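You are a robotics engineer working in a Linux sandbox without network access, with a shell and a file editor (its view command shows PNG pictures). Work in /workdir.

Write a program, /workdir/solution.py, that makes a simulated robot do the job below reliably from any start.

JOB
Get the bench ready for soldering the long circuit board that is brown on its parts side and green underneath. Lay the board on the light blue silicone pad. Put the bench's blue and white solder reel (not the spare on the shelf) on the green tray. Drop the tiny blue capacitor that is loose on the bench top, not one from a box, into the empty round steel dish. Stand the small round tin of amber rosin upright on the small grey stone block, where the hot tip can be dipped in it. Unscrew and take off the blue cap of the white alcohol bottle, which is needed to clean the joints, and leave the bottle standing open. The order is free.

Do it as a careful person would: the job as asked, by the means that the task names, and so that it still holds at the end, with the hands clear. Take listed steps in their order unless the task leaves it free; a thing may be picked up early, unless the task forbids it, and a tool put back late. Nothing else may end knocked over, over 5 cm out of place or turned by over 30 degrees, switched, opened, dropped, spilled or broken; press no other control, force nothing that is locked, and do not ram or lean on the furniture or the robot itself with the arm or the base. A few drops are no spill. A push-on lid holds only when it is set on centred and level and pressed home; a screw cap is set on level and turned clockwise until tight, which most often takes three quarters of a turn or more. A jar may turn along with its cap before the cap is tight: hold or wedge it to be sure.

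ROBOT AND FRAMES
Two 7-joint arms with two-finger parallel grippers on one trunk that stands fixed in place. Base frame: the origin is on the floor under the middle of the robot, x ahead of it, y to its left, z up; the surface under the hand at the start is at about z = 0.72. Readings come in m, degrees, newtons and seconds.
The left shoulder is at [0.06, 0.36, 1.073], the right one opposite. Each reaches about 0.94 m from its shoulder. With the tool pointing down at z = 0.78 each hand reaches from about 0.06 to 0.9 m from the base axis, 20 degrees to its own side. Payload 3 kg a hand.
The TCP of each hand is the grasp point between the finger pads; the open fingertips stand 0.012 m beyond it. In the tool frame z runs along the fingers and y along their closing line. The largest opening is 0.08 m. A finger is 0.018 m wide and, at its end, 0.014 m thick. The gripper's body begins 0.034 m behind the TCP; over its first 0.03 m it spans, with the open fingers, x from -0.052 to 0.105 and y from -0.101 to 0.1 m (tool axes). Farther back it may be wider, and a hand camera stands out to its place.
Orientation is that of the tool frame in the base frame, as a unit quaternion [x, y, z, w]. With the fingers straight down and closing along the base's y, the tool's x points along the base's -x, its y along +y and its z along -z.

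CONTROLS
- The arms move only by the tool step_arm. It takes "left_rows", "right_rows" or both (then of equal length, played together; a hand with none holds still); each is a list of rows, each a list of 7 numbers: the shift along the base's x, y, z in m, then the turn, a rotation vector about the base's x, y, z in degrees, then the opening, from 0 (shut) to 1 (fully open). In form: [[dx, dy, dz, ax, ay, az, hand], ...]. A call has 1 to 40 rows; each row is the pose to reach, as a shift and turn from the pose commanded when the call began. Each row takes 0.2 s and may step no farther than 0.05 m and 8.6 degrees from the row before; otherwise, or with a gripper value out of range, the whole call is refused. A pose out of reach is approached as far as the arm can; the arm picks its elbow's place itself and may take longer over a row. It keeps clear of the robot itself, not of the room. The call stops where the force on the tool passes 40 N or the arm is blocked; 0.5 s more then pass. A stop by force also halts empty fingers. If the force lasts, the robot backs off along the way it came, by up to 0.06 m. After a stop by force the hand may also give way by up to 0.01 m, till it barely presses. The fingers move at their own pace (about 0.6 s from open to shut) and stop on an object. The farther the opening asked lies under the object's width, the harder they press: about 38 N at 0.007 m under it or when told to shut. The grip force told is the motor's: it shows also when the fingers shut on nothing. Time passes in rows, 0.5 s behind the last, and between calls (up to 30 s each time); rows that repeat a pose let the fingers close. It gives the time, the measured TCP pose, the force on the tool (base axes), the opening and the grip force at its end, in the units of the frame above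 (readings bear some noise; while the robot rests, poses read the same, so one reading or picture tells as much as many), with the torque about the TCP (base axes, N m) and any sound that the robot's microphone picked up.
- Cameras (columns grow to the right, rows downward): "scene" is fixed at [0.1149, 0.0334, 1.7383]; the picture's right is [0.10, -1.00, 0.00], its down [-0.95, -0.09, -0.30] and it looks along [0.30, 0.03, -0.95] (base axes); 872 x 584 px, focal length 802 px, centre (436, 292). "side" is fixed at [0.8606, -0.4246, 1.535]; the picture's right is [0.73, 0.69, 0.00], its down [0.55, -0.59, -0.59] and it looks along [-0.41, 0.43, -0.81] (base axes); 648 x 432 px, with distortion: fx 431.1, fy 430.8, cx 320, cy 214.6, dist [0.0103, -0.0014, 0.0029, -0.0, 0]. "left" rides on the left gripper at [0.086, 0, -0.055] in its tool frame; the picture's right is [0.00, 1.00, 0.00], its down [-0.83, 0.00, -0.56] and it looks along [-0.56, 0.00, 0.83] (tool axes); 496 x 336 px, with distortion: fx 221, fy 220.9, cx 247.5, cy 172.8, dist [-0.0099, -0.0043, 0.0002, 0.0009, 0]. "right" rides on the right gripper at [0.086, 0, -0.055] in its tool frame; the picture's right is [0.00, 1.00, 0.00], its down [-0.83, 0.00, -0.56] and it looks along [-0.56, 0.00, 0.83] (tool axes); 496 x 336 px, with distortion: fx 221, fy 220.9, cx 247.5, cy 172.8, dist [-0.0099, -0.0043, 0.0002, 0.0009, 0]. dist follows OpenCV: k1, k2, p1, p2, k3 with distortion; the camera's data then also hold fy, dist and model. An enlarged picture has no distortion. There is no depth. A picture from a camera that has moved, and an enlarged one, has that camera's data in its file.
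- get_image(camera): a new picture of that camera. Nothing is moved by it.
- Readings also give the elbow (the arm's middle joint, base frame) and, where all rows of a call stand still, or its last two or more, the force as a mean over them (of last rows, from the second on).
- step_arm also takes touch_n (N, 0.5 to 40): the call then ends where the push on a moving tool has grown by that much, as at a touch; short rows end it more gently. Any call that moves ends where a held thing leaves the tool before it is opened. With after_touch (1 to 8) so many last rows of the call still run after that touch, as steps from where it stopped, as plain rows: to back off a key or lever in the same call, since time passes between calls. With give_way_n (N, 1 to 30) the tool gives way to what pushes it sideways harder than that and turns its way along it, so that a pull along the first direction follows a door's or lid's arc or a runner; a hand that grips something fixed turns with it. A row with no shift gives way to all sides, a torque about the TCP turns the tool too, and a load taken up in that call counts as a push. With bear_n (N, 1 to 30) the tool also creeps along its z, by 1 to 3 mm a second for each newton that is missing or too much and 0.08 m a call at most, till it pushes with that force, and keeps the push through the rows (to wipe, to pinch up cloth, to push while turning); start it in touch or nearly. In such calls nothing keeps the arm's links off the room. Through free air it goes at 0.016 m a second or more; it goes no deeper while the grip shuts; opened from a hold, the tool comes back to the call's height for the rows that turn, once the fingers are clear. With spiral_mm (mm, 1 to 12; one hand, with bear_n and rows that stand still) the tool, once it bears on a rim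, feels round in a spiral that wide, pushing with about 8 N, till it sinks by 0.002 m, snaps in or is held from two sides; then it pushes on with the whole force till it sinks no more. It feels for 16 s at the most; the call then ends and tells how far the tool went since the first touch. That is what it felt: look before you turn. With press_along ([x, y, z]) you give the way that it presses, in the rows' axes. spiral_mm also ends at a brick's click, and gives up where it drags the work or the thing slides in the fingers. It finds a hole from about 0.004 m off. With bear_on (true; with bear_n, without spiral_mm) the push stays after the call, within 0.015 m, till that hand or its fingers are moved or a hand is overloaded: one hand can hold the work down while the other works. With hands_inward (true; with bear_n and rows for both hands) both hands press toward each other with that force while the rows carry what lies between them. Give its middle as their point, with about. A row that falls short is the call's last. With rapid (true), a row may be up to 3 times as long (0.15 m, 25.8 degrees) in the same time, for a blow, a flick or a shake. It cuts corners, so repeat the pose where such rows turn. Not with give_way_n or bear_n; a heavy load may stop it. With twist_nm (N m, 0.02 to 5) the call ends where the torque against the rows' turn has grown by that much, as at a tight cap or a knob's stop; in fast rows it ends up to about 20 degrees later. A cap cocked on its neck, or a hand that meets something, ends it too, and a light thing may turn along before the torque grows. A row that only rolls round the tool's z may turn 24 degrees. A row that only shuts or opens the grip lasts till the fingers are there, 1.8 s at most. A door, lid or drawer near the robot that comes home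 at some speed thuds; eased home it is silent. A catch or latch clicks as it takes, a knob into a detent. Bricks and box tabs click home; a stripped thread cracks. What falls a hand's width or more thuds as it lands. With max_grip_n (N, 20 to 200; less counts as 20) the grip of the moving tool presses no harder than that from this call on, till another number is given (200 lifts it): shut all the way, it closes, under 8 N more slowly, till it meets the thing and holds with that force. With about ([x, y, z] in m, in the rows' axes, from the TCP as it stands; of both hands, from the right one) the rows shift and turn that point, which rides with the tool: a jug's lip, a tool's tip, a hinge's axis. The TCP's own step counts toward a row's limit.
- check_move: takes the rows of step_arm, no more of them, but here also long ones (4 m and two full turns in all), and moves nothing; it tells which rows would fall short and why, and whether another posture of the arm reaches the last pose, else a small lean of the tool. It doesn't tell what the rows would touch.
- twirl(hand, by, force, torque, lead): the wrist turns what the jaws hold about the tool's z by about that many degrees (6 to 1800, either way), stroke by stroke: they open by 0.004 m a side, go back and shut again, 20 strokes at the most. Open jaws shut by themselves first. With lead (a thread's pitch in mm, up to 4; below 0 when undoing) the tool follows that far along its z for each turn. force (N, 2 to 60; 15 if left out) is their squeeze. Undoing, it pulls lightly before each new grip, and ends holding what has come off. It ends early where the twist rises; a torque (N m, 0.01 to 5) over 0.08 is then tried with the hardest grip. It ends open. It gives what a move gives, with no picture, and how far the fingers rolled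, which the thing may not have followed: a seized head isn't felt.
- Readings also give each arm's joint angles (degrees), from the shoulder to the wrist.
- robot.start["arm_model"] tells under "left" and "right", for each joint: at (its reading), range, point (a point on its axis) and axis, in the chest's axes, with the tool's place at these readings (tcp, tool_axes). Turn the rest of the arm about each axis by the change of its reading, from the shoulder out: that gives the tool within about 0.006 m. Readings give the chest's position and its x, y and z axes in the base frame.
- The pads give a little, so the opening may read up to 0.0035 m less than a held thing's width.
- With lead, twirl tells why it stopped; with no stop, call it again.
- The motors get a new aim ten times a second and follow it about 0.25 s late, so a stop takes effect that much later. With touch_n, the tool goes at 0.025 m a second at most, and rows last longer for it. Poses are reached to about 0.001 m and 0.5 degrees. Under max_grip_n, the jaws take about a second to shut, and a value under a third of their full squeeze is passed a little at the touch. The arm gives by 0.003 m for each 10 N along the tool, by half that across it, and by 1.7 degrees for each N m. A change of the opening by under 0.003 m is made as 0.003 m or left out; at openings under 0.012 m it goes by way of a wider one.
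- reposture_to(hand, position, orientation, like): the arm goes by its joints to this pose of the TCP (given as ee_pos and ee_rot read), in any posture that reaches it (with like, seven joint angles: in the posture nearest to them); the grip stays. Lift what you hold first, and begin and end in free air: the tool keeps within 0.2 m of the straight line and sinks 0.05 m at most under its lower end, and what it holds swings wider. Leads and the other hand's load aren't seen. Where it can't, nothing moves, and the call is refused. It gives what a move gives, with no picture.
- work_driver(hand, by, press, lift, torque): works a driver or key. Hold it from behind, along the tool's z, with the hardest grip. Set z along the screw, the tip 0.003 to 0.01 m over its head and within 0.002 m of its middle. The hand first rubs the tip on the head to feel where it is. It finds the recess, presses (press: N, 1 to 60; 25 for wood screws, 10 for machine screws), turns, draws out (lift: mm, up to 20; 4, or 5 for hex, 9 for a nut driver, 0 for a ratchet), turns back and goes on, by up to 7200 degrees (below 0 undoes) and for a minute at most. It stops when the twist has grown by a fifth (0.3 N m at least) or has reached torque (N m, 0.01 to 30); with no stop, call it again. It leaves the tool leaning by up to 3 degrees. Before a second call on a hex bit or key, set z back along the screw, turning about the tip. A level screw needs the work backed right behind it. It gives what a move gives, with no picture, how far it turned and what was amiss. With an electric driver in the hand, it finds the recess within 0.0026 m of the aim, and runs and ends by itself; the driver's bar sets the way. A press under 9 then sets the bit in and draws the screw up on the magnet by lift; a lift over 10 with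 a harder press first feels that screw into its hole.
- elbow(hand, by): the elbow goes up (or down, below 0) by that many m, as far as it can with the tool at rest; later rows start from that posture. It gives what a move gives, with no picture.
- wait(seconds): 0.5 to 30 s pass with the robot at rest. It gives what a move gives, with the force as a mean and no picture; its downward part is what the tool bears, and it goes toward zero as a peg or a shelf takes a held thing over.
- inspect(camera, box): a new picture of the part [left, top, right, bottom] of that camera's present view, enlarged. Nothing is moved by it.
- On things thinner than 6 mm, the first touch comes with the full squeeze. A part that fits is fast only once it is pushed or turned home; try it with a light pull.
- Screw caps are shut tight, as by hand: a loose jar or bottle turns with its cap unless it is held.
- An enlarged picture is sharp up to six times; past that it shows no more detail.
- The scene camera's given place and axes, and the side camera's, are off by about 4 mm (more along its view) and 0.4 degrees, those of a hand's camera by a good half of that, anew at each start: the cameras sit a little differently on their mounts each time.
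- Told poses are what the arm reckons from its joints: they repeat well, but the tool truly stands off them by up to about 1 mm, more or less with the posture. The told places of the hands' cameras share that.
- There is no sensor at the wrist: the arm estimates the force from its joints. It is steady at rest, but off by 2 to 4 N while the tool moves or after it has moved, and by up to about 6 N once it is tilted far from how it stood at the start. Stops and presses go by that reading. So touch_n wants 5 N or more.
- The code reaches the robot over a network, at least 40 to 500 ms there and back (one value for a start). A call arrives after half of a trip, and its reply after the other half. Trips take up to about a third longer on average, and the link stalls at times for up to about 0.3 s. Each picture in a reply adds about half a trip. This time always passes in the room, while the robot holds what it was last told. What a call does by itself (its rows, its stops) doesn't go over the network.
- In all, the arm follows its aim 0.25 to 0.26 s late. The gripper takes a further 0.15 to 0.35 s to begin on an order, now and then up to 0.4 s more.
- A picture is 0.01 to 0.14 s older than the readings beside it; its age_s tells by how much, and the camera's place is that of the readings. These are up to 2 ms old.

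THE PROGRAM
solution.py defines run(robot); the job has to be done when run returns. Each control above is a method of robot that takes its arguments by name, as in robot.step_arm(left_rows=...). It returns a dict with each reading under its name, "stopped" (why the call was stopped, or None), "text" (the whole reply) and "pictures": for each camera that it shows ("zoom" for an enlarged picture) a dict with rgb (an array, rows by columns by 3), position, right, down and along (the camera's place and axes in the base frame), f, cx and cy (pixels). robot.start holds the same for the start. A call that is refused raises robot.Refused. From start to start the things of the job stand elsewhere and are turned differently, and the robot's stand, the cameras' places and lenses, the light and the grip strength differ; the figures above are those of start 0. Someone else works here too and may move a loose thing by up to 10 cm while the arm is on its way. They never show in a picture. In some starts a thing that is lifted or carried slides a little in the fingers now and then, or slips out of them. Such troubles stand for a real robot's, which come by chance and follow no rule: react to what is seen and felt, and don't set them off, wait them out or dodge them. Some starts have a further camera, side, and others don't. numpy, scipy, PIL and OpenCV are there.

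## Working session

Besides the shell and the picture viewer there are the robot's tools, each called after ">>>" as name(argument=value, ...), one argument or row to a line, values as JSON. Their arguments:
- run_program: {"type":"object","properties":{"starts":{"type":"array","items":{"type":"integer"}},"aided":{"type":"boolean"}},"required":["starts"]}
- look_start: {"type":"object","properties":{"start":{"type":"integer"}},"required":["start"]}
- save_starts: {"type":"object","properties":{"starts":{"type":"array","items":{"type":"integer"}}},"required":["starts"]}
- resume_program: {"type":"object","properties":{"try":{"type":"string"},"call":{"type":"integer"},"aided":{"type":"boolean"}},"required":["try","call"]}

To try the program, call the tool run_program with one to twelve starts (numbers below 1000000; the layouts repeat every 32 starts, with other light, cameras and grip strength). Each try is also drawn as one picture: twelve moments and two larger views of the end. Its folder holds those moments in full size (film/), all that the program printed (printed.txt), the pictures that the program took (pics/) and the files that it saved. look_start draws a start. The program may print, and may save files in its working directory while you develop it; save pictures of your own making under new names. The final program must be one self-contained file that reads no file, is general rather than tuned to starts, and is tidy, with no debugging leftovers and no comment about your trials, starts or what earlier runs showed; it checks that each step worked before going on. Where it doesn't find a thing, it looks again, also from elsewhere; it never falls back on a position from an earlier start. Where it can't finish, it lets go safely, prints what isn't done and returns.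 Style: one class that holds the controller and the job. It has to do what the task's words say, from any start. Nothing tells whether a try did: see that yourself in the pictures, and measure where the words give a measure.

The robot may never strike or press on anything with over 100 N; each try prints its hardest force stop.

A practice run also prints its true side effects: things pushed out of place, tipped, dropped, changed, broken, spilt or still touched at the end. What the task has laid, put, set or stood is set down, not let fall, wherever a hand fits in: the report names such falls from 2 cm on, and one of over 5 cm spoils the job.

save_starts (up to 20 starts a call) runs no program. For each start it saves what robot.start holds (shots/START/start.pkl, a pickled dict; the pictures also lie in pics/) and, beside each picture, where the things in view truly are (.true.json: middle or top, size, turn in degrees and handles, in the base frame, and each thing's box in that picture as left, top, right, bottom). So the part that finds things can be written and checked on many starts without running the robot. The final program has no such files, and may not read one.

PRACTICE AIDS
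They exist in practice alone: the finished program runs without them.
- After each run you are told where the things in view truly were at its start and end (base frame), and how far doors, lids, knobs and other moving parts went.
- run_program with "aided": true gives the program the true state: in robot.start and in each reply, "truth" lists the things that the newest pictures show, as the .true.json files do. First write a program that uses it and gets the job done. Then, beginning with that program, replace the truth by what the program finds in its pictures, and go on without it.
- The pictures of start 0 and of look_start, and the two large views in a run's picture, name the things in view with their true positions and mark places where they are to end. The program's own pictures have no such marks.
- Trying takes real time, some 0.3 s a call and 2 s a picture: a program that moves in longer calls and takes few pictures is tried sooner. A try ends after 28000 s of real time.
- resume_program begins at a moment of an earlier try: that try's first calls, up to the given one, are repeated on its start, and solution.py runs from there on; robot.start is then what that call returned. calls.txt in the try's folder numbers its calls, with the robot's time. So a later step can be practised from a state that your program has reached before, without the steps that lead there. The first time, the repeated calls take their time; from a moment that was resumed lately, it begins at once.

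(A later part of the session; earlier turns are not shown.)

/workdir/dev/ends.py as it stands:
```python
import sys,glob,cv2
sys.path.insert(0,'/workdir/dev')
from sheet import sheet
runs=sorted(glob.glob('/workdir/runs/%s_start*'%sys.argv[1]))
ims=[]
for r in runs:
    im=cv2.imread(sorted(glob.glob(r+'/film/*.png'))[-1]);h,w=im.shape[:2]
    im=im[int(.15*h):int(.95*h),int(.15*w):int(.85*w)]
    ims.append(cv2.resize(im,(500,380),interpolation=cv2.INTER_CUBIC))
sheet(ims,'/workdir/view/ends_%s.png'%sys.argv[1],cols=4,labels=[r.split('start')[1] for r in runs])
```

```bash
cd /workdir; cat dev/p4_job.py
```

```text
    # ---- Carrying ----

    @staticmethod
    def mark(gap, ease):
        """0 for a pose with plenty of free space and ease, and the lower the less it has of either."""
        return (np.interp(gap, [-0.02, 0, 0.005, 0.012, 0.03], [-20, -4, -1.2, -0.3, 0])
                + np.interp(ease, [-12, -8, 0, 10, 20, 35, 50], [-99, -8, -4, -1.8, -0.8, -0.2, 0]))

    def rate(self, arm, poses, opening, skip, load=None):
        """For poses at the bench: the postures there and aloft, and a mark for each."""
        low, aloft, ease = self.descents(arm, poses, HOVER)
        stages = np.stack([poses, raised(poses, 0.025), backed(poses, HOVER)], 1)
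        gaps = [self.gap(self.hand_points(stages, opening), skip).min(1), self.gap(self.arm_balls(arm, low)) - 0.05]
        if load is not None:
            gaps.append(self.gap(load, skip) + 0.003)
        return low, aloft, self.mark(np.min(gaps, 0), ease)

    def grudge(self, name, arm, headings, field):
        """How much speaks against these headings of an arm because attempts like them have failed."""
        return sum(0.2 + 0.6 * (np.abs(wrapped(headings - getattr(plan, field))) < 25)
                   for plan in self.failed if (plan.name, plan.arm) == (name, arm))

    def plan_carry(self, name):
        """Chooses the arm, the tilt and the headings for taking a thing and for setting it down."""
        goal, grip = GOALS[name], GRIPS[name]
        thing, support = self.things[name], self.things[goal.name]
        holds, picks, places, skew = [(tilt, 0) for tilt in (0, 15, 25, 35, 42, 50)], HEADINGS, HEADINGS, 0
        if name == "board":
            holds = [(0, along) for along in (0, 0.02, -0.02, 0.04, -0.04, 0.06, -0.06)]
            picks, places = thing.yaw + np.array([0.0, 180.0]), support.yaw + HEADINGS
            skew = np.abs(wrapped(HEADINGS, 180)) / 40
        elif name == "reel":
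            picks = thing.yaw + HEADINGS[np.abs(wrapped(HEADINGS, 180)) <= 30]  # The fingers pass beside the wire.
        best = None
        for (tilt, along), arm in product(holds, SIDES):
            awkward = tilt / 40 + 30 * abs(along)
            stretch = np.linalg.norm(thing.xy - self.chain[arm].point[0, :2])
            if best and best.mark > -awkward - 0.1 or stretch > 0.82 + tilt / 350 + abs(along):
                continue
            pick = grasp_pose(name, thing.xy, thing.foot, picks, tilt, along)
            place = grasp_pose(name, support.xy, goal.rest, places, tilt, along)
            both = [name, goal.name]
            pick_joints, aloft, pick_mark = self.rate(arm, pick, grip.before, both if thing.foot else [name])
            place_joints, _, place_mark = self.rate(arm, place, grip.after, both, self.load_points(name, place, along))
            pick_mark -= self.grudge(name, arm, picks, "pick")
            place_mark -= self.grudge(name, arm, places, "place") + skew
            twists = np.abs(pick_joints[:, 6:] - place_joints[:, 6])
            twists *= 0.25 + twists * tilt / 150
            marks = pick_mark[:, None] + np.maximum(place_mark - twists, HANDOVER_MARK) - awkward
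            i, j = np.unravel_index(marks.argmax(), marks.shape)
            if marks[i, j] > (best.mark if best else -25):
                turn = self.heading_change(arm, pick_joints[i], place_joints[j])
                best = SimpleNamespace(name=name, arm=arm, tilt=tilt, along=along, pick=picks[i], place=picks[i] + turn,
                                       joints=aloft[i], mark=marks[i, j], handover=place_mark[j] < HANDOVER_MARK)
        return best

    def pick_pose(self, plan):
        thing = self.things[plan.name]
        heading = plan.pick + (wrapped(thing.yaw - plan.pick, 180) if plan.name == "board" else 0)
        return grasp_pose(plan.name, thing.xy, thing.foot, heading, plan.tilt, plan.along)

    def rest_pose(self, xy, foot, heading):
        """Where the tool stands when the held thing rests at a place."""
        return grasp_pose(self.load.name, xy, foot + self.load.higher, heading, self.load.tilt, self.load.along)

    def pick(self, plan):
        """Takes a thing up, after a look from above and another just before the fingers go round it."""
        name, arm, grip = plan.name, plan.arm, GRIPS[plan.name]
        self.opening[arm] = grip.before
        if not (self.park(OTHER[arm]) and self.approach(arm, backed(self.pick_pose(plan), HOVER), plan.joints)
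                and self.confirm(arm, name)):
            return False
        pose = self.pick_pose(plan)
        if not (self.creep(arm, raised(pose, 0.03)) and self.confirm(arm, name, adopt=False)):
            return False
        on_wood = name == "board" and not self.things[name].foot  # The thin board is pinched right at the wood.
        over = self.feel_down(arm, pose, past=0.003 * on_wood)
        if not self.undisturbed():
            return False
        higher = over + 0.002 if over > (grip.slack if on_wood else 0.0015) else 0.0
        if higher and not on_wood:
            self.move(arm, raised(pose, higher))
        self.grip(arm, squeezed(name), slowly=on_wood)
        if not self.holds(arm, name):
            self.grip(arm, grip.before, slowly=on_wood)
            if over > grip.slack:
                self.draw_free(plan)
            return False
        self.load = SimpleNamespace(name=name, arm=arm, tilt=plan.tilt, along=plan.along, heading=pose[3], higher=higher)
        return self.move(arm, raised(pose, higher + LIFT), pace=0.008) and self.loaded()

    def draw_free(self, plan):
        """Slides a thing under the shut fingertips to where the fingers have room to go round it."""
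        name, arm, pose = plan.name, plan.arm, self.pick_pose(plan)
        ways = pose + np.multiply.outer(np.arange(0, 0.1, 0.01), posed(direction(HEADINGS), 0, 0, 0))
        foot = self.load_points(name, ways, plan.along)
        room = np.minimum(self.gap(foot, [name]), self.inland(foot[..., :2].mean(-2)) - 0.02)
        marks = np.minimum(self.gap(self.hand_points(ways, GRIPS[name].before), [name]), 0.01)
        marks += np.minimum(room, 0.004) + 0.2 * np.cumsum(np.minimum(room, 0) - 0.002, 0)
        end = ways.reshape(-1, 5)[marks.argmax()]
        if (end != pose).any() and self.move(arm, raised(pose, 0.05), pace=0.015):
            self.grip(arm, 0)
            if self.feel_down(arm, pose) > 0.0015:
                self.move(arm, at_height(end, self.position(arm)[2]), pace=0.003, bear_n=5, press_along=[0, 0, -1])

    def lowest_heights(self, ways):
        """How low the tool may pass each pose of the ways with its load. Near their ends, where it has no
        choice, it goes closer to what is tall."""
        load = self.load
        origin = np.array([[0, 0, 0, 0, load.tilt]])
        foot = self.load_points(load.name, origin, load.along)[0]
        points = underside(np.vstack([self.hand_points(origin, self.width(load.arm))[0], foot]))
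        grid = level_grid(WORKSPACE[0], np.add(WORKSPACE[1], 0.1), 0.003)
        margins = 0.003 * np.arange(6)[:, None, None]
        relief = np.max([top * (beside < margins) for beside, top, _ in self.obstacles(cell_centres(grid), [load.name])], 0)
        from_ends = np.linalg.norm((ways[:, :, None] - ways[:, None, [0, -1]]) * [1, 1, 0, 0.002, 0], axis=-1).min(-1)
        cells = (carried(ways, points[:, :2]) - grid.origin) / grid.cell
        index = np.broadcast_arrays(from_ends[..., None] / 0.015, cells[..., 0], cells[..., 1])
        tops = ndimage.map_coordinates(relief, index, order=0, mode="nearest")
        sag = 0.3 * abs(load.along)
        return BENCH + np.maximum((tops - points[:, 2]).max(-1) + CLEARANCE + sag, LIFT - foot[0, 2])

    def way_to(self, end):
        """Poses along a short, low way for the held thing that keeps over bare wood where it can."""
        arm = self.load.arm
        start = self.pose(arm, self.load.heading)
        ways = detours(start, end)
        steps = np.linalg.norm(np.gradient(ways, axis=1) * [1, 1, 0, 0.003, 0], axis=-1)
        gone = np.cumsum(steps, 1)
        heights = self.lowest_heights(ways)
        heights[:, [0, -1]] = np.maximum(heights[:, [0, -1]], [start[2], end[2]])
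        ramps = 2 * np.maximum(np.abs(gone[:, :, None] - gone[:, None]) - 0.02, 0)
        ways[..., 2] = (heights[:, None] - ramps).max(-1)
        foot = self.load_points(self.load.name, ways, self.load.along)
        risk = (((foot[..., 0, 2] - BENCH) / LIFT) ** 2 + 2 * (self.bare(foot[..., :2]) < 0.003).any(-1)
                + np.interp(self.inland(foot[..., :2].mean(-2)), [-0.01, 0.01, 0.06], [40, 8, 0]))
        for way in ways[np.argsort((risk * steps).sum(1))[:60]]:
            joints, ease = self.inverse(arm, way[::4], self.joints(arm) + self.spin(arm, way[::4, 3] - start[3]))
            room = self.gap(self.arm_balls(arm, joints), [self.load.name])
            if ease.min() >= min(2, ease[0], ease[-1]) and room.min() >= min(0.06, room[0], room[-1]):
                return way
        return at_height(np.array([start, end]), BENCH + 0.18)

    def haul(self, end):
        """Takes the held thing to a pose, the last bit slowly if room is short; False if it does not get there."""
        arm, way = self.load.arm, thinned(self.way_to(end))
        arrived = self.move(arm, *way) and (way[-1][2] < end[2] + 0.002 or self.creep(arm, end))
        self.load.heading = end[3]
        return self.loaded() and arrived

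    def set_down(self, pose, deepest):
        """Lowers the held thing till it rests and lets go. It stays in the hand if it meets something well over
        the pose, or sinks farther under it than `deepest`."""
        arm, name = self.load.arm, self.load.name
        rests = (self.creep(arm, raised(pose, CLEARANCE)) and -deepest < self.feel_down(arm, pose, past=0.006) < 0.016
                 and self.loaded())
        if rests:
            if not GRIPS[name].tips:
                self.move(arm, raised(self.pose(arm), 0.0012))  # Or the fingertips would drag on what lies under them.
            self.grip(arm, GRIPS[name].after)
            self.load = None
        self.move(arm, raised(pose, 0.04), pace=0.015)
        return rests

    def over_goal(self, heading):
        """The pose in which the held thing is just clear of its goal."""
        goal = GOALS[self.load.name]
        return self.rest_pose(self.things[goal.name].xy, SHAPES[goal.name][1] + CLEARANCE, heading)

    def check_goal(self, heading):
        """Whether the goal is still in its place, seen from the best lookout. Where none has room for the hand
        and safe ground under the held thing, this is left to the touch and to the looks afterwards."""
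        load, goal = self.load, GOALS[self.load.name]
        rest, offsets = self.rest_pose(self.things[goal.name].xy, goal.rest, heading), np.array(goal.lookouts)
        poses = np.vstack([self.over_goal(heading), posed(carried(rest, offsets), rest[2] + offsets[:, 2], *rest[3:])])
        foot = self.load_points(load.name, poses, load.along)
        marks = self.rate(load.arm, poses, self.width(load.arm), [load.name], foot)[2]
        marks -= 30 * poses[:, 2] + 4 * np.linalg.norm(poses[:, :3] - self.position(load.arm), axis=1)
        if goal.name not in WALLS:
            marks[1:] -= 9 * ((self.bare(foot[1:, :, :2]).min(1) < 0) | (self.inland(foot[1:, :, :2].mean(1)) < 0.05))
        if marks[1:].max() < marks[0] - 2.5:
            return True
        return (self.haul(poses[1 + marks[1:].argmax()])
                and self.confirm(load.arm, goal.name, within=min(goal.leeway, 0.015), adopt=False))

    def carry(self, plan):
        """One attempt to bring a thing to its goal; True if it is seen there afterwards. What this arm cannot
        bring there, it leaves in the middle of the bench for the other one."""
        name, arm, goal = plan.name, plan.arm, GOALS[plan.name]
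        if not self.pick(plan):
            return False
        if plan.handover:
            self.put_aside(near=MIDDLE)
            return False
        if not (self.check_goal(plan.place) and self.haul(self.over_goal(plan.place))):
            return False
        xy = self.things[goal.name].xy
        pose = self.rest_pose(xy, goal.rest, plan.place)
        if not self.set_down(pose, deepest=0.008):
            return False
        self.things[name] = SimpleNamespace(xy=xy, yaw=plan.place, foot=goal.rest, look=self.things[name].look)
        self.move(arm, backed(pose, HOVER))
        return self.confirm(arm, name, within=goal.leeway)

    def free_spots(self, near):
        """Poses at which the held thing would rest on bare wood near a place, the best first."""
        load = self.load
        start = self.pose(load.arm, load.heading)
        spots = cell_centres(level_grid(near, 0.25, 0.025)).reshape(-1, 1, 2)
        poses = self.rest_pose(spots, 0.0, start[3] + np.arange(-90, 91, 45)).reshape(-1, 5)
        foot = self.load_points(load.name, poses, load.along)
        room = np.minimum(self.bare(foot[..., :2]).min(1), self.gap(foot, [load.name]))
        joints, ease = self.inverse(load.arm, poses, np.tile(self.joints(load.arm), (len(poses), 1)))
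        gap = np.minimum(self.gap(self.hand_points(poses, GRIPS[load.name].before), [load.name]),
                         self.arm_gap({load.arm: joints, OTHER[load.arm]: self.joints(OTHER[load.arm])[None]}))
        marks = self.mark(np.minimum(gap, room - 0.008), ease) + 20 * np.minimum(self.inland(poses[:, :2]), 0.07)
        marks -= 3 * np.linalg.norm(poses[:, :2] - near, axis=1)
        return poses[np.argsort(0.5 * np.abs(joints - self.joints(load.arm)).max(1) - marks)]

    def put_aside(self, near=None):
        """Sets down whatever is held: on bare wood close by or, failing that, gently where the hand is."""
        if self.loaded():
            for pose in self.free_spots(near or self.position(self.load.arm)[:2])[:30:10]:
                if self.loaded() and self.haul(raised(pose, LIFT)):
                    self.set_down(pose, deepest=0.0045)
        if self.loaded():
            self.creep(self.load.arm, at_height(self.pose(self.load.arm), BENCH + 0.01))
            self.grip(self.load.arm, GRIPS[self.load.name].after)
        self.load = None

    # ---- The bottle ----

    def hold_pose(self, heading):
        return posed(self.things["cap"].xy + 0.003 * direction(heading), BENCH + HOLD_HEIGHT, heading, HOLD_TILT)

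    def cap_pose(self, heading):
        return grasp_pose("cap", self.things["cap"].xy, CAP_SEAT, heading, TURN_TILT, CAP_ALONG)

    def waiting_pose(self, heading):
        """Where the hand with the cap waits while the other one leaves the bottle."""
        return posed(self.things["cap"].xy + 0.08 * direction(heading), BENCH + 0.16, heading, TURN_TILT)

    def plan_opening(self):
        """Chooses the hand that holds the bottle and the side that it comes from, so that both arms have room
        while they come, work and leave."""
        best = None
        hold, skip = self.hold_pose(HEADINGS), ["bottle", "cap"]
        stages = np.stack([backed(hold, by) for by in (0, STAND_OFF / 2, STAND_OFF)], 1)
        room = self.gap(self.hand_points(stages, FULL_OPENING), skip).min(1)
        for holder, turner in OTHER.items():
            parked = {arm: self.postures(arm, mirrored(PARK, arm)[None])[0] for arm in SIDES}
            holding, holder_aloft, holder_ease = self.descents(holder, hold, STAND_OFF)
            behind, behind_ease = self.inverse(holder, backed(hold, STAND_OFF), holding)
            turning, turner_aloft, turner_ease = self.descents(turner, self.cap_pose(HEADINGS + 180), HOVER)
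            waiting, waiting_ease = self.inverse(turner, self.waiting_pose(HEADINGS + 180), turning)
            balls = np.hstack([self.arm_balls(holder, joints) for joints in (holding, behind)])
            eases = [holder_ease, behind_ease, turner_ease, waiting_ease]
            gaps = [room, self.gap(balls, skip) - 0.048, balls[..., 2].min(1) - BENCH - 0.05]
            meetings = [(behind, turner_aloft), (holding, waiting), (holder_aloft, waiting)]
            for stroke in (-HALF_STROKE, HALF_STROKE):
                joints, ease = self.inverse(turner, self.cap_pose(HEADINGS + 180 + stroke), turning)
                eases.append(np.minimum(ease, 90 - np.degrees(np.abs(joints - turning).max(1))))
                meetings.append((holding, joints))
            for share in (0.15, 0.3, 0.5):
                meetings.append((holder_aloft + share * (parked[holder] - holder_aloft), waiting))
                meetings.append((behind, turner_aloft + share * (parked[turner] - turner_aloft)))
            apart = np.min([self.arm_gap({holder: one, turner: other}) for one, other in meetings], 0)
            marks = (self.mark(np.min(gaps, 0), np.min(eases, 0)) - self.grudge("cap", holder, HEADINGS, "pick")
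                     + np.interp(apart, [-0.04, 0, 0.03, 0.06], [-20, -4, -1, 0]))
            i = marks.argmax()
            if marks[i] > (best.mark if best else -15):
                best = SimpleNamespace(name="cap", arm=holder, pick=HEADINGS[i], joints=holder_aloft[i],
                                       turner_joints=turner_aloft[i], mark=marks[i])
        return best

    def turn(self, arm, heading, lift=0.0):
        """Swings the hand round the cap's axis to a heading, or as near as the arm gets, and tells that heading."""
        way = np.sign(heading - self.pose(arm, heading)[3])
        self.move(arm, raised(self.cap_pose(heading), lift))
        if "out of reach" in self.reading["text"]:
            heading = self.pose(arm, heading)[3] - 8 * way
            self.move(arm, raised(self.cap_pose(heading), lift))
        return heading

    def unscrew(self, arm, middle):
        """Turns the cap stroke by stroke until a light pull takes it off."""
        first, last = middle - HALF_STROKE, middle + HALF_STROKE
        pose = self.cap_pose(middle)
        round_cap = self.creep(arm, raised(pose, 0.022)) and self.feel_down(arm, pose) < GRIPS["cap"].slack
        for _ in range(14 * round_cap):
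            first = self.turn(arm, first)
            self.grip(arm, squeezed("cap"))
            if not self.holds(arm, "cap"):
                break
            last = self.turn(arm, last, lift=0.0008)
            pose, height = self.cap_pose(last), self.position(arm)[2]
            self.move(arm, raised(pose, 0.005), pace=0.002)
            follows = self.position(arm)[2] - height > 0.003
            if follows and self.move(arm, raised(pose, 0.025), pace=0.003, touch_n=8):
                self.load = SimpleNamespace(name="cap", arm=arm, tilt=TURN_TILT, along=CAP_ALONG, heading=middle, higher=0)
                self.uncapped = True
                return True
            self.move(arm, pose)
            self.grip(arm, GRIPS["cap"].after)
        self.grip(arm, GRIPS["cap"].before)
        self.move(arm, raised(self.pose(arm), 0.025))
        return False

    def open_bottle(self, plan):
        """One attempt to take the cap off; True if it came off and the holder has left the bottle."""
        holder, turner, facing = plan.arm, OTHER[plan.arm], plan.pick + 180
        behind = backed(self.hold_pose(plan.pick), STAND_OFF)
        self.opening[holder] = FULL_OPENING
        if not (self.park(turner) and self.approach(holder, raised(behind, 0.13), plan.joints)
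                and self.confirm(holder, "cap", adopt=False) and self.creep(holder, behind)):
            return False
        self.opening[turner] = GRIPS["cap"].before
        if not (self.approach(turner, backed(self.cap_pose(facing), HOVER), plan.turner_joints)
                and self.confirm(turner, "cap")):
            self.park(turner)
            return False
        hold = self.hold_pose(plan.pick)
        if self.creep(holder, backed(hold, 0.045), hold):
            self.grip(holder, squeezed("bottle"))
        off = self.holds(holder, "bottle") and self.confirm(turner, "cap") and self.unscrew(turner, facing)
        self.move(turner, self.waiting_pose(facing), pace=0.02)
        self.grip(holder, FULL_OPENING)
        self.move(holder, backed(hold, STAND_OFF), pace=0.012)
        return self.park(holder) and off

    # ---- The job ----

    def placed(self, name):
        thing, support = self.things.get(name), self.things.get(GOALS[name].name)
        return bool(thing and support and thing.foot and np.linalg.norm(thing.xy - support.xy) < GOALS[name].leeway)

    def capped(self):
        return "cap" in self.things and self.things["cap"].foot > 0

    def undone(self):
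        steps = [f"the {name} is not seen at the {goal.name}" for name, goal in GOALS.items() if not self.placed(name)]
        if self.capped() or not self.uncapped or "bottle" not in self.things:
            steps.append("the bottle is not seen standing open")
        return steps

    def next_plan(self):
        """The easiest step that is left and not given up. The bottle is opened last, so that it cannot be spilt."""
        worth = [name for name in GRIPS if sum(plan.name == name for plan in self.failed) < ATTEMPTS]
        plans = [self.plan_carry(name) for name, goal in GOALS.items()
                 if name in worth and name in self.things and goal.name in self.things and not self.placed(name)]
        best = max(filter(None, plans), key=lambda plan: plan.mark, default=None)
        return best or (self.plan_opening() if "cap" in worth and self.capped() else None)

    def work(self):
        """Takes step after step until none is left or one fails. Tells whether there was any to take."""
        busy = False
        while plan := self.next_plan():
            busy = True
            self.failed.append(plan)
            worked = self.open_bottle(plan) if plan.name == "cap" else self.carry(plan)
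            self.put_aside()
            if worked:
                self.failed.pop()
            if not worked or plan.name == "cap":
                break
        return busy

    def run(self):
        """Looks and works by turns, until a look shows the job done or a few looks show nothing more to try."""
        idle = 0
        while idle < 3:
            try:
                self.put_aside()
                self.survey()
                if not self.undone():
                    break
                idle += not self.work()
            except self.robot.Refused as refusal:
                print("A call was refused:", refusal)
                idle += 1
        for arm in 2 * list(SIDES):
            self.park(arm)
        print("Not done: " + "; ".join(self.undone()) if self.undone() else "The bench is ready.")


def run(robot):
    BenchJob(robot).run()
```

>>> run_program(
  starts=[251,246,228,235,242,249],
  aided=true,
)

```text
start 251: the program ran to its end; ended at 1052 s after 572 calls; force stops 0; side effects: none; picture: runs/037_start251/film.png
truly, at the start (base frame, m): green control board middle [0.487, 0.099, 0.728], turned -101.0 degrees; blue silicone heat pad middle [0.417, -0.15, 0.724], turned -98.0 degrees; solder reel middle [0.516, -0.214, 0.73], turned -50.0 degrees; green tray top [0.45, -0.328, 0.722], turned -6.0 degrees; new blue capacitor middle [0.435, 0.206, 0.726], turned 87.0 degrees; steel dish middle [0.474, 0.311, 0.736], turned 38.0 degrees; rosin tin middle [0.602, -0.24, 0.732], turned -73.0 degrees; grey abrasive block middle [0.704, -0.41, 0.727], turned -57.0 degrees; alcohol bottle middle [0.483, -0.06, 0.781], turned 127.0 degrees; alcohol bottle cap middle [0.483, -0.06, 0.838], turned 127.0 degrees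; bulged capacitor middle [0.475, 0.064, 0.728], turned -101.0 degrees; green tray middle [0.45, -0.328, 0.727], turned -6.0 degrees; gun trigger middle [0.772, 0.115, 0.746], slid to -0.0 (shut 0.0, open 0.005); soldering gun cord middle [0.673, -0.391, 0.725]; soldering gun middle [0.781, 0.103, 0.746], turned 72.0 degrees; black test probe middle [0.722, 0.24, 0.725], turned -112.0 degrees
truly, at the end (base frame, m): green control board middle [0.424, -0.148, 0.736], turned -9.0 degrees; blue silicone heat pad middle [0.418, -0.149, 0.724], turned -97.0 degrees; solder reel middle [0.462, -0.326, 0.732], turned 22.0 degrees; green tray top [0.452, -0.327, 0.722], turned -7.0 degrees; new blue capacitor middle [0.475, 0.311, 0.73], turned 87.0 degrees; steel dish middle [0.474, 0.311, 0.736], turned 38.0 degrees; rosin tin middle [0.705, -0.407, 0.746], turned -89.0 degrees; grey abrasive block middle [0.705, -0.409, 0.727], turned -57.0 degrees; alcohol bottle middle [0.483, -0.059, 0.781], turned 127.0 degrees
truly, parts that move: gun trigger slides from 0 (shut) to 5 (open) mm: -0 at the start, -0 to -0 on the way, -0 at the end; red socket switch turns from -12 (shut) to 12 (open) degrees: 12 at the start, 12 to 12 on the way, 12 at the end
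40 LEFT tin by tray -2 (0.732, 0)
40 FAILED tin r t0 a0.00 165>150 m-0.3
102 LEFT reel by tray 5 (0.73, 0)
102 FAILED reel r t0 a0.00 114>104 m-1.0
139 WAY len 0.55 of 0.34, high 0.074, 25 rows, 0.9s
144 LEFT board by tray -4 (0.741, 5)
144 FAILED boar l t0 a0.02 259>185 m-1.5
207 LEFT capacitor by dish 5 (0.726, 0)
207 FAILED capa l t0 a0.00 -150>-135 m-3.0
278 DRAW board from z 23 [20. -1. -5.]
278 FAILED boar l t0 a0.04 324>170 m-6.7
318 HIGHER board 5
322 LEFT board by pad 4 (0.732, 10)
322 FAILED boar l t0 a-0.04 144>350 m-4.2
360 FAILED boar l t0 a0.04 355>172 m-3.0
407 DRAW board from z 15 [80. -0. -4.]
407 FAILED boar l t0 a-0.02 350>352 m-5.1
447 LEFT board by tray -6 (0.735, 18)
447 FAILED boar r t0 a0.00 170>187 m-1.6
The bench is ready.
real 1169

start 246: the program ran to its end; ended at 922 s after 582 calls; force stops 0; side effects: none; picture: runs/037_start246/film.png
truly, at the start (base frame, m): green control board middle [0.399, 0.111, 0.728], turned -137.0 degrees; blue silicone heat pad middle [0.406, -0.22, 0.724], turned -80.0 degrees; solder reel middle [0.476, -0.121, 0.73], turned -87.0 degrees; green tray top [0.449, -0.339, 0.722], turned 1.0 degrees; new blue capacitor middle [0.444, 0.005, 0.726], turned 144.0 degrees; steel dish middle [0.504, 0.305, 0.736], turned -15.0 degrees; rosin tin middle [0.687, -0.165, 0.732], turned -18.0 degrees; grey abrasive block middle [0.771, -0.269, 0.727], turned 0.0 degrees; alcohol bottle middle [0.523, -0.014, 0.781], turned -154.0 degrees; alcohol bottle cap middle [0.523, -0.014, 0.838], turned -154.0 degrees; green tray middle [0.449, -0.339, 0.727], turned 1.0 degrees; gun trigger middle [0.71, 0.143, 0.746], slid to -0.0 (shut 0.0, open 0.005); soldering gun middle [0.721, 0.131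, 0.746], turned 80.0 degrees; soldering gun cord middle [0.679, -0.372, 0.725]; red test probe middle [0.664, 0.241, 0.725], turned -98.0 degrees; black test probe middle [0.645, 0.261, 0.725], turned -105.0 degrees
truly, at the end (base frame, m): green control board middle [0.407, -0.218, 0.736], turned 176.0 degrees; blue silicone heat pad middle [0.406, -0.22, 0.724], turned -80.0 degrees; solder reel middle [0.457, -0.346, 0.732], turned -39.0 degrees; green tray top [0.446, -0.339, 0.722], turned 2.0 degrees; new blue capacitor middle [0.562, 0.302, 0.726], turned 140.0 degrees; steel dish middle [0.523, 0.304, 0.736], turned -7.0 degrees; rosin tin middle [0.777, -0.268, 0.746], turned -4.0 degrees; grey abrasive block middle [0.772, -0.269, 0.727], turned 1.0 degrees; alcohol bottle middle [0.525, -0.013, 0.781], turned -153.0 degrees
truly, parts that move: gun trigger slides from 0 (shut) to 5 (open) mm: -0 at the start, -0 to -0 on the way, -0 at the end; right crocodile clip turns from 0 (shut) to 24 (open) degrees: -0 at the start, -0 to -0 on the way, -0 at the end; right clip arm turns from 0 (shut) to 60 (open) degrees: -0 at the start, -0 to -0 on the way, -0 at the end; tweezers leg turns from 0 (shut) to 3 (open) degrees: -0 at the start, -0 to -0 on the way, -0 at the end; red socket switch turns from -12 (shut) to 12 (open) degrees: 12 at the start, 12 to 12 on the way, 12 at the end; left crocodile clip turns from 0 (shut) to 24 (open) degrees: -0 at the start, -0 to -0 on the way, -0 at the end
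40 LEFT tin by tray -4 (0.74, 31)
40 FAILED tin r t0 a0.00 30>15 m-0.1
81 LEFT board by dish -5 (0.728, 0)
81 FAILED boar l t0 a0.00 43>10 m-0.9
114 ## CONFIRM tin False 0.16/6.0 moved 10.0
114 FAILED tin r t0 a0.00 0>0 m-1.0
155 LEFT reel by block -3 (0.738, 21)
155 FAILED reel r t0 a0.00 -268>-284 m-1.1
196 LEFT board by dish -5 (0.728, 0)
196 FAILED boar l t0 a-0.06 276>190 m-2.5
239 LEFT board by dish -2 (0.728, 0)
239 FAILED boar r t0 a-0.06 62>190 m-3.5
304 LEFT capacitor by dish 5 (0.726, 0)
304 FAILED capa l t15 a0.00 -150>-89 m-3.7
358 ## CONFIRM capacitor False none 
358 FAILED capa l t0 a0.00 30>30 m-7.2
390 ## CONFIRM capacitor True 0.16/0.7 moved 1.6
403 DRAW capacitor from z 34 [18. 10. -7.]
403 FAILED capa l t0 a0.00 -150>-150 m-7.4
429 survey MISSING capacitor
443 HIGHER reel 10
453 ## CONFIRM reel True 0.14/2.2 moved 1.3
531 survey MISSING capacitor
556 survey MISSING capacitor
581 survey MISSING capacitor
Not done: the capacitor is not seen at the dish
real 1097

start 228: the program ran to its end; ended at 1120 s after 696 calls; force stops 0; side effects: green tray was pushed out of place; picture: runs/037_start228/film.png
truly, at the start (base frame, m): green control board middle [0.341, 0.11, 0.728], turned -154.0 degrees; blue silicone heat pad middle [0.354, -0.164, 0.724], turned -150.0 degrees; solder reel middle [0.458, -0.195, 0.73], turned 74.0 degrees; green tray top [0.406, -0.32, 0.722], turned 2.0 degrees; new blue capacitor middle [0.389, 0.304, 0.726], turned -3.0 degrees; steel dish middle [0.319, 0.278, 0.736], turned -85.0 degrees; rosin tin middle [0.689, -0.027, 0.732], turned 95.0 degrees; grey abrasive block middle [0.79, -0.29, 0.727], turned -111.0 degrees; alcohol bottle middle [0.475, -0.105, 0.781], turned -122.0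 degrees; gun trigger middle [0.659, 0.165, 0.746], slid to -0.0 (shut 0.0, open 0.005); black test probe middle [0.592, 0.282, 0.725], turned -104.0 degrees; red test probe middle [0.611, 0.263, 0.725], turned -97.0 degrees; soldering gun cord middle [0.636, -0.35, 0.725]; alcohol bottle cap middle [0.475, -0.105, 0.838], turned -122.0 degrees; soldering gun middle [0.67, 0.154, 0.746], turned 80.0 degrees; bulged capacitor middle [0.306, 0.1, 0.728], turned -154.0 degrees
truly, at the end (base frame, m): green control board middle [0.353, -0.163, 0.736], turned 151.0 degrees; blue silicone heat pad middle [0.354, -0.164, 0.724], turned -150.0 degrees; solder reel middle [0.652, -0.286, 0.732], turned 152.0 degrees; green tray top [0.657, -0.287, 0.722], turned 31.0 degrees; new blue capacitor middle [0.32, 0.276, 0.73], turned 10.0 degrees; steel dish middle [0.319, 0.278, 0.736], turned -85.0 degrees; rosin tin middle [0.79, -0.29, 0.746], turned 113.0 degrees; grey abrasive block middle [0.793, -0.29, 0.727], turned -108.0 degrees; alcohol bottle middle [0.469, -0.1, 0.781], turned -121.0 degrees
truly, parts that move: gun trigger slides from 0 (shut) to 5 (open) mm: -0 at the start, -0 to -0 on the way, -0 at the end; right crocodile clip turns from 0 (shut) to 24 (open) degrees: -0 at the start, -0 to -0 on the way, -0 at the end; right clip arm turns from 0 (shut) to 60 (open) degrees: -0 at the start, -0 to -0 on the way, -0 at the end; stand lens turns from 0 (shut) to 70 (open) degrees: 0 at the start, 0 to 0 on the way, 0 at the end; left crocodile clip turns from 0 (shut) to 24 (open) degrees: -0 at the start, -0 to -0 on the way, -0 at the end; long-nose pliers handle turns from 0 (shut) to 38 (open) degrees: -0 at the start, -0 to -0 on the way, -0 at the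 end; left clip arm turns from 0 (shut) to 60 (open) degrees: -0 at the start, -0 to -0 on the way, -0 at the end; tweezers leg turns from 0 (shut) to 3 (open) degrees: -0 at the start, -0 to -0 on the way, -0 at the end
43 LEFT reel by tray -8 (0.734, 23)
43 FAILED reel l t0 a0.00 222>240 m-1.2
111 LEFT capacitor by board 6 (0.726, 0)
111 FAILED capa r t0 a0.00 -165>-164 m-2.2
153 LEFT board by tray 2 (0.741, 4)
153 FAILED boar l t0 a0.00 26>-30 m-2.2
211 WATCH False dish:scene:0.75/8.5 cap:side:0.43/29.6
211 FAILED tin r t35 a0.00 -165>-210 m-3.6
245 ## CONFIRM board True 0.19/21.1 moved 7.4
252 HIGHER board 5
256 LEFT board by reel 5 (0.743, 0)
256 FAILED boar l t0 a0.06 323>299 m-3.6
297 HIGHER board 5
301 LEFT board by reel -9 (0.746, 18)
301 FAILED boar l t0 a0.06 358>299 m-3.2
342 LEFT tin by reel -5 (0.744, 40)
342 FAILED tin r t50 a0.00 -120>-150 m-4.5
374 ## CONFIRM tin True 0.18/4.5 moved 0.8
376 ## CONFIRM tin True 0.15/3.7 moved 7.2
382 HIGHER tin 21
391 ## CONFIRM tin False 0.76/1.2 moved 10.1
391 FAILED tin r t0 a0.00 -75>-30 m-7.3
456 DRAW board from z 15 [-13.  25.   7.]
456 FAILED boar r t0 a0.06 23>119 m-11.0
500 DRAW board from z 22 [-16.  58.  -9.]
500 FAILED boar r t0 a-0.04 22>-60 m-9.4
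570 DRAW board from z 16 [  0.  28. -13.]
570 FAILED boar l t0 a0.02 210>284 m-9.9
The bench is ready.
real 1381

start 235: the program ran to its end; ended at 1511 s after 933 calls; force stops 1, the hardest at 77 N; side effects: blue driver was pushed out of place; picture: runs/037_start235/film.png
truly, at the start (base frame, m): green control board middle [0.425, 0.125, 0.728], turned -62.0 degrees; blue silicone heat pad middle [0.427, -0.118, 0.724], turned 176.0 degrees; solder reel middle [0.531, -0.14, 0.73], turned -15.0 degrees; green tray top [0.474, -0.283, 0.722], turned 7.0 degrees; new blue capacitor middle [0.341, 0.146, 0.726], turned -163.0 degrees; steel dish middle [0.47, 0.291, 0.736], turned -153.0 degrees; rosin tin middle [0.809, -0.225, 0.732], turned -155.0 degrees; grey abrasive block middle [0.912, -0.094, 0.727], turned -7.0 degrees; alcohol bottle middle [0.54, 0.032, 0.781], turned -17.0 degrees; alcohol bottle cap middle [0.54, 0.032, 0.838], turned -17.0 degrees; green tray middle [0.474, -0.283, 0.727], turned 7.0 degrees; gun trigger middle [0.688, 0.221, 0.746], slid to -0.0 (shut 0.0, open 0.005); soldering gun middle [0.7, 0.211, 0.746], turned 85.0 degrees; soldering gun cord middle [0.706, -0.295, 0.725]; red test probe middle [0.632, 0.314, 0.725], turned -92.0 degrees; black test probe middle [0.612, 0.332, 0.725], turned -99.0 degrees
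truly, at the end (base frame, m): green control board middle [0.42, -0.106, 0.736], turned -98.0 degrees; blue silicone heat pad middle [0.427, -0.118, 0.724], turned 176.0 degrees; solder reel middle [0.467, -0.263, 0.732], turned -19.0 degrees; green tray top [0.465, -0.259, 0.722], turned 17.0 degrees; new blue capacitor middle [0.546, 0.239, 0.726], turned -154.0 degrees; steel dish middle [0.471, 0.291, 0.736], turned -153.0 degrees; rosin tin middle [0.912, -0.094, 0.746], turned -123.0 degrees; grey abrasive block middle [0.912, -0.094, 0.727], turned -7.0 degrees; alcohol bottle middle [0.541, 0.032, 0.781], turned -17.0 degrees
truly, parts that move: gun trigger slides from 0 (shut) to 5 (open) mm: -0 at the start, -0 to -0 on the way, -0 at the end; right crocodile clip turns from 0 (shut) to 24 (open) degrees: -0 at the start, -0 to -0 on the way, -0 at the end; right clip arm turns from 0 (shut) to 60 (open) degrees: -0 at the start, -0 to -0 on the way, -0 at the end; long-nose pliers handle turns from 0 (shut) to 38 (open) degrees: -0 at the start, -0 to -0 on the way, -0 at the end; tweezers leg turns from 0 (shut) to 3 (open) degrees: -0 at the start, -0 to -0 on the way, -0 at the end; small pliers handle turns from 0 (shut) to 38 (open) degrees: -0 at the start, -0 to -0 on the way, -0 at the end; red socket switch turns from -12 (shut) to 12 (open) degrees: 12 at the start, 12 to 12 on the way, 12 at the end
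41 LEFT reel by tray -3 (0.739, 21)
41 FAILED reel l t0 a0.00 -39>-59 m-0.5
79 FAILED boar l t0 a0.00 297>265 m-0.7
120 LEFT board by reel 4 (0.741, 3)
120 FAILED boar r t0 a0.00 117>85 m-0.8
161 LEFT capacitor by tray -1 (0.726, 0)
161 FAILED capa r t0 a0.00 -180>-180 m-2.5
199 HIGHER board 17
202 LEFT board by tray -2 (0.734, 15)
202 FAILED boar l t0 a0.02 262>265 m-7.7
244 LEFT board by pad -3 (0.733, 12)
244 FAILED boar l t0 a0.00 289>265 m-1.0
320 ## CONFIRM capacitor True 0.17/1.4 moved 2.1
322 ## CONFIRM capacitor False none 
322 FAILED capa r t0 a0.00 15>59 m-9.4
356 ## CONFIRM capacitor True none 
367 DRAW capacitor from z 17 [27. 15. -2.]
367 FAILED capa r t0 a0.00 45>90 m-9.8
414 ## CONFIRM capacitor False none 
414 FAILED capa l t0 a0.00 -180>-180 m-8.3
447 ## CONFIRM capacitor False none 
447 FAILED capa r t0 a0.00 75>119 m-10.7
490 FAILED capa r t0 a0.00 120>165 m-10.9
534 FAILED capa l t0 a0.00 0>29 m-3.6
588 FAILED capa l t0 a0.00 -135>-150 m-3.5
639 FAILED capa l t0 a0.00 -30>-14 m-3.7
684 LEFT tin by tray 6 (0.732, 0)
684 FAILED tin r t42 a0.00 165>195 m-11.2
719 ## CONFIRM tin False none 
719 FAILED tin r t42 a0.00 105>195 m-13.1
758 FAILED tin l t0 a0.00 -135>-181 m-14.3
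Not done: the capacitor is not seen at the dish
real 1687

start 242: the program ran to its end; ended at 1281 s after 641 calls; force stops 0; side effects: none; picture: runs/037_start242/film.png
truly, at the start (base frame, m): green control board middle [0.376, 0.091, 0.728], turned -87.0 degrees; blue silicone heat pad middle [0.423, -0.138, 0.724], turned 23.0 degrees; solder reel middle [0.54, -0.107, 0.73], turned -64.0 degrees; green tray top [0.466, -0.271, 0.722], turned 2.0 degrees; new blue capacitor middle [0.521, 0.164, 0.726], turned -108.0 degrees; steel dish middle [0.365, 0.258, 0.736], turned 17.0 degrees; rosin tin middle [0.738, -0.247, 0.732], turned -133.0 degrees; grey abrasive block middle [0.766, -0.169, 0.727], turned 162.0 degrees; alcohol bottle middle [0.539, -0.011, 0.781], turned 135.0 degrees; alcohol bottle cap middle [0.539, -0.011, 0.838], turned 135.0 degrees; bulged capacitor middle [0.371, 0.055, 0.728], turned -87.0 degrees; gun trigger middle [0.719, 0.215, 0.746], slid to -0.0 (shut 0.0, open 0.005); soldering gun middle [0.73, 0.204, 0.746], turned 81.0 degrees; red test probe middle [0.67, 0.312, 0.725], turned -97.0 degrees; black test probe middle [0.651, 0.331, 0.725], turned -104.0 degrees; green tray middle [0.466, -0.271, 0.727], turned 2.0 degrees
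truly, at the end (base frame, m): green control board middle [0.427, -0.138, 0.736], turned -5.0 degrees; blue silicone heat pad middle [0.423, -0.138, 0.724], turned 23.0 degrees; solder reel middle [0.501, -0.247, 0.732], turned -103.0 degrees; green tray top [0.506, -0.262, 0.722], turned -3.0 degrees; new blue capacitor middle [0.396, 0.345, 0.73], turned -94.0 degrees; steel dish middle [0.398, 0.346, 0.736], turned 17.0 degrees; rosin tin middle [0.766, -0.167, 0.746], turned -133.0 degrees; grey abrasive block middle [0.766, -0.169, 0.727], turned 162.0 degrees; alcohol bottle middle [0.539, -0.012, 0.781], turned 141.0 degrees
truly, parts that move: gun trigger slides from 0 (shut) to 5 (open) mm: -0 at the start, -0 to -0 on the way, -0 at the end; right crocodile clip turns from 0 (shut) to 24 (open) degrees: -0 at the start, -0 to -0 on the way, -0 at the end; right clip arm turns from 0 (shut) to 60 (open) degrees: -0 at the start, -0 to -0 on the way, -0 at the end; red socket switch turns from -12 (shut) to 12 (open) degrees: 12 at the start, 12 to 12 on the way, 12 at the end; tweezers leg turns from 0 (shut) to 3 (open) degrees: -0 at the start, -0 to -0 on the way, -0 at the end
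40 LEFT tin by block -1 (0.732, 0)
40 FAILED tin r t0 a0.00 30>29 m-0.2
99 WAY len 0.55 of 0.33, high 0.084, 26 rows, 0.5s
103 LEFT reel by dish 6 (0.73, 0)
103 FAILED reel r t15 a0.00 -37>-59 m-1.2
140 WATCH False cap:scene:0.89/4.4 dish:scene:0.39/2.4
140 FAILED reel r t0 a0.00 -254>-300 m-1.4
206 LEFT board by tray 6 (0.739, 4)
206 FAILED boar r t0 a0.00 92>158 m-2.2
248 LEFT capacitor by tray 3 (0.726, 0)
248 FAILED capa r t0 a0.00 0>14 m-2.5
289 LEFT board by tray 0 (0.74, 3)
289 FAILED boar l t0 a0.02 229>158 m-2.8
315 survey MISSING capacitor
330 LEFT board by tray -2 (0.741, 5)
330 FAILED boar l t0 a0.00 303>338 m-2.4
356 survey MISSING capacitor
364 ## CONFIRM board True 0.17/27.7 moved 9.0
374 DRAW board from z 23 [ 6.  6. -6.]
374 FAILED boar l t0 a0.04 331>338 m-7.3
400 survey MISSING capacitor
413 HIGHER board 5
520 DRAW capacitor from z 17 [ 48.  12. -13.]
520 FAILED capa r t0 a0.00 90>135 m-7.8
565 DRAW capacitor from z 17 [48. 12. -5.]
565 FAILED capa l t0 a0.00 -90>-45 m-7.4
602 WAY len 0.71 of 0.56, high 0.090, 40 rows, 0.4s
The bench is ready.
real 1379

start 249: the program ran to its end; ended at 1072 s after 596 calls; force stops 0; side effects: green tray was pushed out of place; picture: runs/037_start249/film.png
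truly, at the start (base frame, m): green control board middle [0.386, -0.029, 0.728], turned 123.0 degrees; blue silicone heat pad middle [0.377, -0.206, 0.724], turned -122.0 degrees; solder reel middle [0.505, -0.24, 0.73], turned 22.0 degrees; green tray top [0.422, -0.353, 0.722], turned -5.0 degrees; new blue capacitor middle [0.544, 0.028, 0.726], turned 145.0 degrees; steel dish middle [0.44, 0.304, 0.736], turned -114.0 degrees; rosin tin middle [0.818, -0.322, 0.732], turned -143.0 degrees; grey abrasive block middle [0.695, -0.256, 0.727], turned 6.0 degrees; alcohol bottle middle [0.473, 0.123, 0.781], turned 59.0 degrees; alcohol bottle cap middle [0.473, 0.123, 0.838], turned 59.0 degrees; gun trigger middle [0.734, 0.097, 0.746], slid to -0.0 (shut 0.0, open 0.005); red test probe middle [0.699, 0.2, 0.725], turned -104.0 degrees; black test probe middle [0.682, 0.221, 0.725], turned -111.0 degrees; soldering gun middle [0.744, 0.085, 0.746], turned 73.0 degrees; green tray middle [0.422, -0.353, 0.727], turned -5.0 degrees; soldering gun cord middle [0.647, -0.411, 0.725]
truly, at the end (base frame, m): green control board middle [0.379, -0.201, 0.736], turned -10.0 degrees; blue silicone heat pad middle [0.377, -0.206, 0.724], turned -122.0 degrees; solder reel middle [0.394, -0.305, 0.737], turned -26.0 degrees; green tray top [0.386, -0.298, 0.728], turned 20.0 degrees; new blue capacitor middle [0.438, 0.307, 0.73], turned -155.0 degrees; steel dish middle [0.439, 0.307, 0.736], turned -114.0 degrees; rosin tin middle [0.697, -0.255, 0.746], turned -171.0 degrees; grey abrasive block middle [0.695, -0.256, 0.727], turned 6.0 degrees; alcohol bottle middle [0.473, 0.123, 0.781], turned 60.0 degrees
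truly, parts that move: gun trigger slides from 0 (shut) to 5 (open) mm: -0 at the start, -0 to -0 on the way, -0 at the end; right crocodile clip turns from 0 (shut) to 24 (open) degrees: -0 at the start, -0 to -0 on the way, -0 at the end; tweezers leg turns from 0 (shut) to 3 (open) degrees: -0 at the start, -0 to -0 on the way, -0 at the end; red socket switch turns from -12 (shut) to 12 (open) degrees: 12 at the start, 12 to 12 on the way, 12 at the end
40 LEFT tin by reel -7 (0.742, 44)
40 FAILED tin r t0 a0.00 -30>-30 m-0.5
81 LEFT board by dish 4 (0.728, 0)
81 FAILED boar l t0 a0.00 303>328 m-0.5
112 ## CONFIRM tin False none 
112 FAILED tin r t0 a0.00 90>75 m-0.7
144 ## CONFIRM tin True none 
146 ## CONFIRM tin True none 
150 FAILED tin r t0 a0.00 120>105 m-1.0
212 LEFT reel by tray -9 (0.741, 24)
212 FAILED reel r t15 a0.00 46>60 m-1.5
253 LEFT capacitor by tray 2 (0.726, 0)
253 FAILED capa r t0 a0.00 165>180 m-2.1
279 survey MISSING reel
298 LEFT board by dish -0 (0.728, 0)
298 FAILED boar l t0 a0.06 51>-16 m-2.8
344 LEFT board by dish -9 (0.728, 0)
344 FAILED boar l t0 a0.04 56>-31 m-2.5
370 survey MISSING reel
387 WAY len 0.67 of 0.49, high 0.086, 41 rows, 0.3s
412 WAY len 0.79 of 0.64, high 0.076, 42 rows, 1.1s
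514 HIGHER reel 15
516 ## CONFIRM tray False 0.18/5.0 moved 57.9
516 FAILED reel r t35 a0.00 -16>45 m-8.6
The bench is ready.
real 1213
```

```bash
cd /workdir; python dev/ends.py 032; cat dev/aided.py dev/drops.py; cat dev/lg dev/fl
```

```text
"""practice wrapper round the finished job: only logs"""
from job import *
from spy import *
def show(p): return p and '%s %s t%d a%.2f %d>%d m%.1f'%(p.name[:4],p.arm[0],getattr(p,'tilt',0),getattr(p,'along',0),p.pick,getattr(p,'place',0),p.mark)
class Logged(BenchJob):
    def say(s,*a):
        s.robot.log('##',*a);print(s.robot.n,*a)
    def err(s,n,t):
        T=s.robot.T.get(NAMES[n])
        if not t: return 'none'
        if not T: return '%.2f@%.3f,%.3f'%(getattr(t,'fit',0),*t.xy)
        xy=np.array(T['centre'][:2])-(0.0125*direction(T['yaw']) if n=='reel' else 0)
        return '%.2f/%.1f'%(getattr(t,'fit',0),1000*np.linalg.norm(t.xy-xy))
    def survey(s):
        s.robot.tag='survey%d'%s.surveys;super().survey()
        s.robot.log('## SURVEY',*['%s%s %s'%(n[:4],'^'*bool(t.foot)+'_'*(getattr(t,'look',0)==LOOKS['capacitor'][1]),s.err(n,t)) for n,t in s.things.items()])
        low=['%s %.2f'%(n,t.fit) for n,t in s.things.items() if getattr(t,'fit',1)<0.36];miss=[n for n in SHAPES if n not in s.things]
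        print(s.robot.n,'survey',*low,*(['MISSING']+miss if miss else []))
    def find(s,*a,**k):
        s.lastfind=super().find(*a,**k)
        if s.robot.tag=='watch' and s.lastfind: s.seen.append('%s:%s:%s'%(a[0],a[1][0].camera,s.err(a[0],s.lastfind)))
        return s.lastfind
    def way_to(s,end):
        t=time.time();w=super().way_to(end);h=s.load_points(s.load.name,w,s.load.along)[:,0,2].max()-BENCH
        (s.say if h>0.07 and s.load.name!='cap' else s.robot.log)('WAY len %.2f of %.2f, high %.3f, %d rows, %.1fs'%(np.linalg.norm(np.diff(w[:,:2],axis=0),axis=1).sum(),np.linalg.norm(w[0,:2]-w[-1,:2]),h,len(thinned(w)),time.time()-t));return w
    def confirm(s,arm,n,*a,**k):
        s.robot.tag='sight '+n;old=s.things[n];ok=super().confirm(arm,n,*a,**k);f=s.lastfind
        (s.robot.log if ok and f and f.fit>0.2 else s.say)('## CONFIRM',n,ok,s.err(n,f),'moved %.1f'%(1000*np.linalg.norm(f.xy-old.xy)) if f else '');return ok
    def undisturbed(s):
        s.robot.tag='watch';n=s.robot.n;s.seen=[];ok=super().undisturbed();(s.robot.log if ok else s.say)('WATCH',ok,*s.seen);return ok
    def swing(s,arm,pose,joints=None):
        if joints is None: joints=s.postures(arm,pose[None])[0][0]
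        ok=super().swing(arm,pose,joints);d=np.degrees(np.abs(s.joints(arm)-joints).max())
        if not ok or d>25: (s.robot.log if ok else s.say)('SWING',ok,np.degrees(joints).round(),round(d))
        return ok
    def sweep(s,arm,joints):
        ok=super().sweep(arm,joints);s.say('sweep',arm,ok);return ok
    def draw_free(s,p):
        a=s.position(p.arm);super().draw_free(p);s.say('DRAW',p.name,'from z %.0f'%(1000*(a[2]-.732)),(1000*(s.position(p.arm)-a)).round())
    def pick(s,p):
        ok=super().pick(p)
        if ok and s.load.higher: s.say('HIGHER',p.name,'%.0f'%(1000*s.load.higher))
        return ok
    def carry(s,p):
        s.robot.log('## PLAN',show(p));ok=super().carry(p)
        if not ok: s.say('FAILED',show(p))
        return ok
    def open_bottle(s,p):
        s.robot.log('## PLAN',show(p));ok=super().open_bottle(p)
        if not ok: s.say('FAILED',show(p))
        return ok
def run(robot):
    t=time.time();j=Logged(Spy(robot));j.run();T=j.robot.T.get(NAMES['cap']);print('cap',T and (T['centre'],T['tilt']),'real %.0f'%(time.time()-t))
"""practice only: lets things fall in mid-carry to exercise the recoveries"""
from aided import *
class Dropper(Logged):
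    def haul(s,end):
        n=s.load.name;s.count=getattr(s,'count',{});arm=s.load.arm
        if s.count.get(n,0)<{'board':3,'cap':1}.get(n,2):
            way=np.array(thinned(BenchJob.way_to(s,end)))
            if np.random.rand()<0.25+0.04*len(way):
                s.count[n]=s.count.get(n,0)+1
                poses=legs(s.pose(arm,way[0][3]),way,0.03);k=len(poses) if np.random.rand()<0.3 else np.random.randint(min(3,len(poses)),len(poses)+1)
                a=max(0,k-20)
                if a: s.play(arm,poses[:a,:3],axes(poses[:a]))
                P=poses[a:k];place,frame=s.command[arm]
                rows=np.hstack([P[:,:3]-place,Rotation.from_matrix(axes(P)@frame.T).as_rotvec(degrees=True),np.full((len(P),1),s.opening[arm]/.08)])
                rows[-2:,6]=(s.width(arm)+0.005)/.08
                s.robot.step_arm(**{arm+'_rows':rows.tolist()+[rows[-1].tolist()]})
                s.reading=s.robot.step_arm(**{arm+'_rows':[[0]*6+[s.opening[arm]/.08]]*2});s.resync(arm)
                T=s.robot.T.get(NAMES[n]);s.say('DROP',n,'h%.0f'%(1000*(s.load_points(n,P[-1:],s.load.along)[0,0,2]-BENCH)),T and (T['centre'][2],T['tilt']))
                s.loaded();return False
        return super().haul(end)
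    def survey(s):
        import contextlib,io
        with contextlib.redirect_stdout(io.StringIO()) as o: super().survey()
        if 'MISSING' in o.getvalue(): print(o.getvalue().strip())
def run(robot):
    t=time.time();j=Dropper(Spy(robot));j.run();T=j.robot.T.get(NAMES['cap']);print('cap',T and (T['centre'],T['tilt']),'real %.0f'%(time.time()-t))
#!/bin/sh
grep -v "film capac\|small capac\|^SWING True" $1/log.txt | sed 's/ step / /; s/, /,/g; s/alcohol //; s/green control //; s/np.float64//g; s/hand out of reach,approached as far as the arm can/OOR/; s/(1 is at the shoulder)//; s/stops so far.*//; s/hardest press of base,trunk or arm so far/HP/' | cut -c1-${2:-150}
#!/bin/sh
# the lines round each failure
/workdir/dev/lg $1 260 | sed 's/ q [-0-9 ]*/ /; s/; the commanded pose.*//' | grep -v "inspect\| repo " | grep -B${2:-6} -A${3:-4} "FAILED"
```

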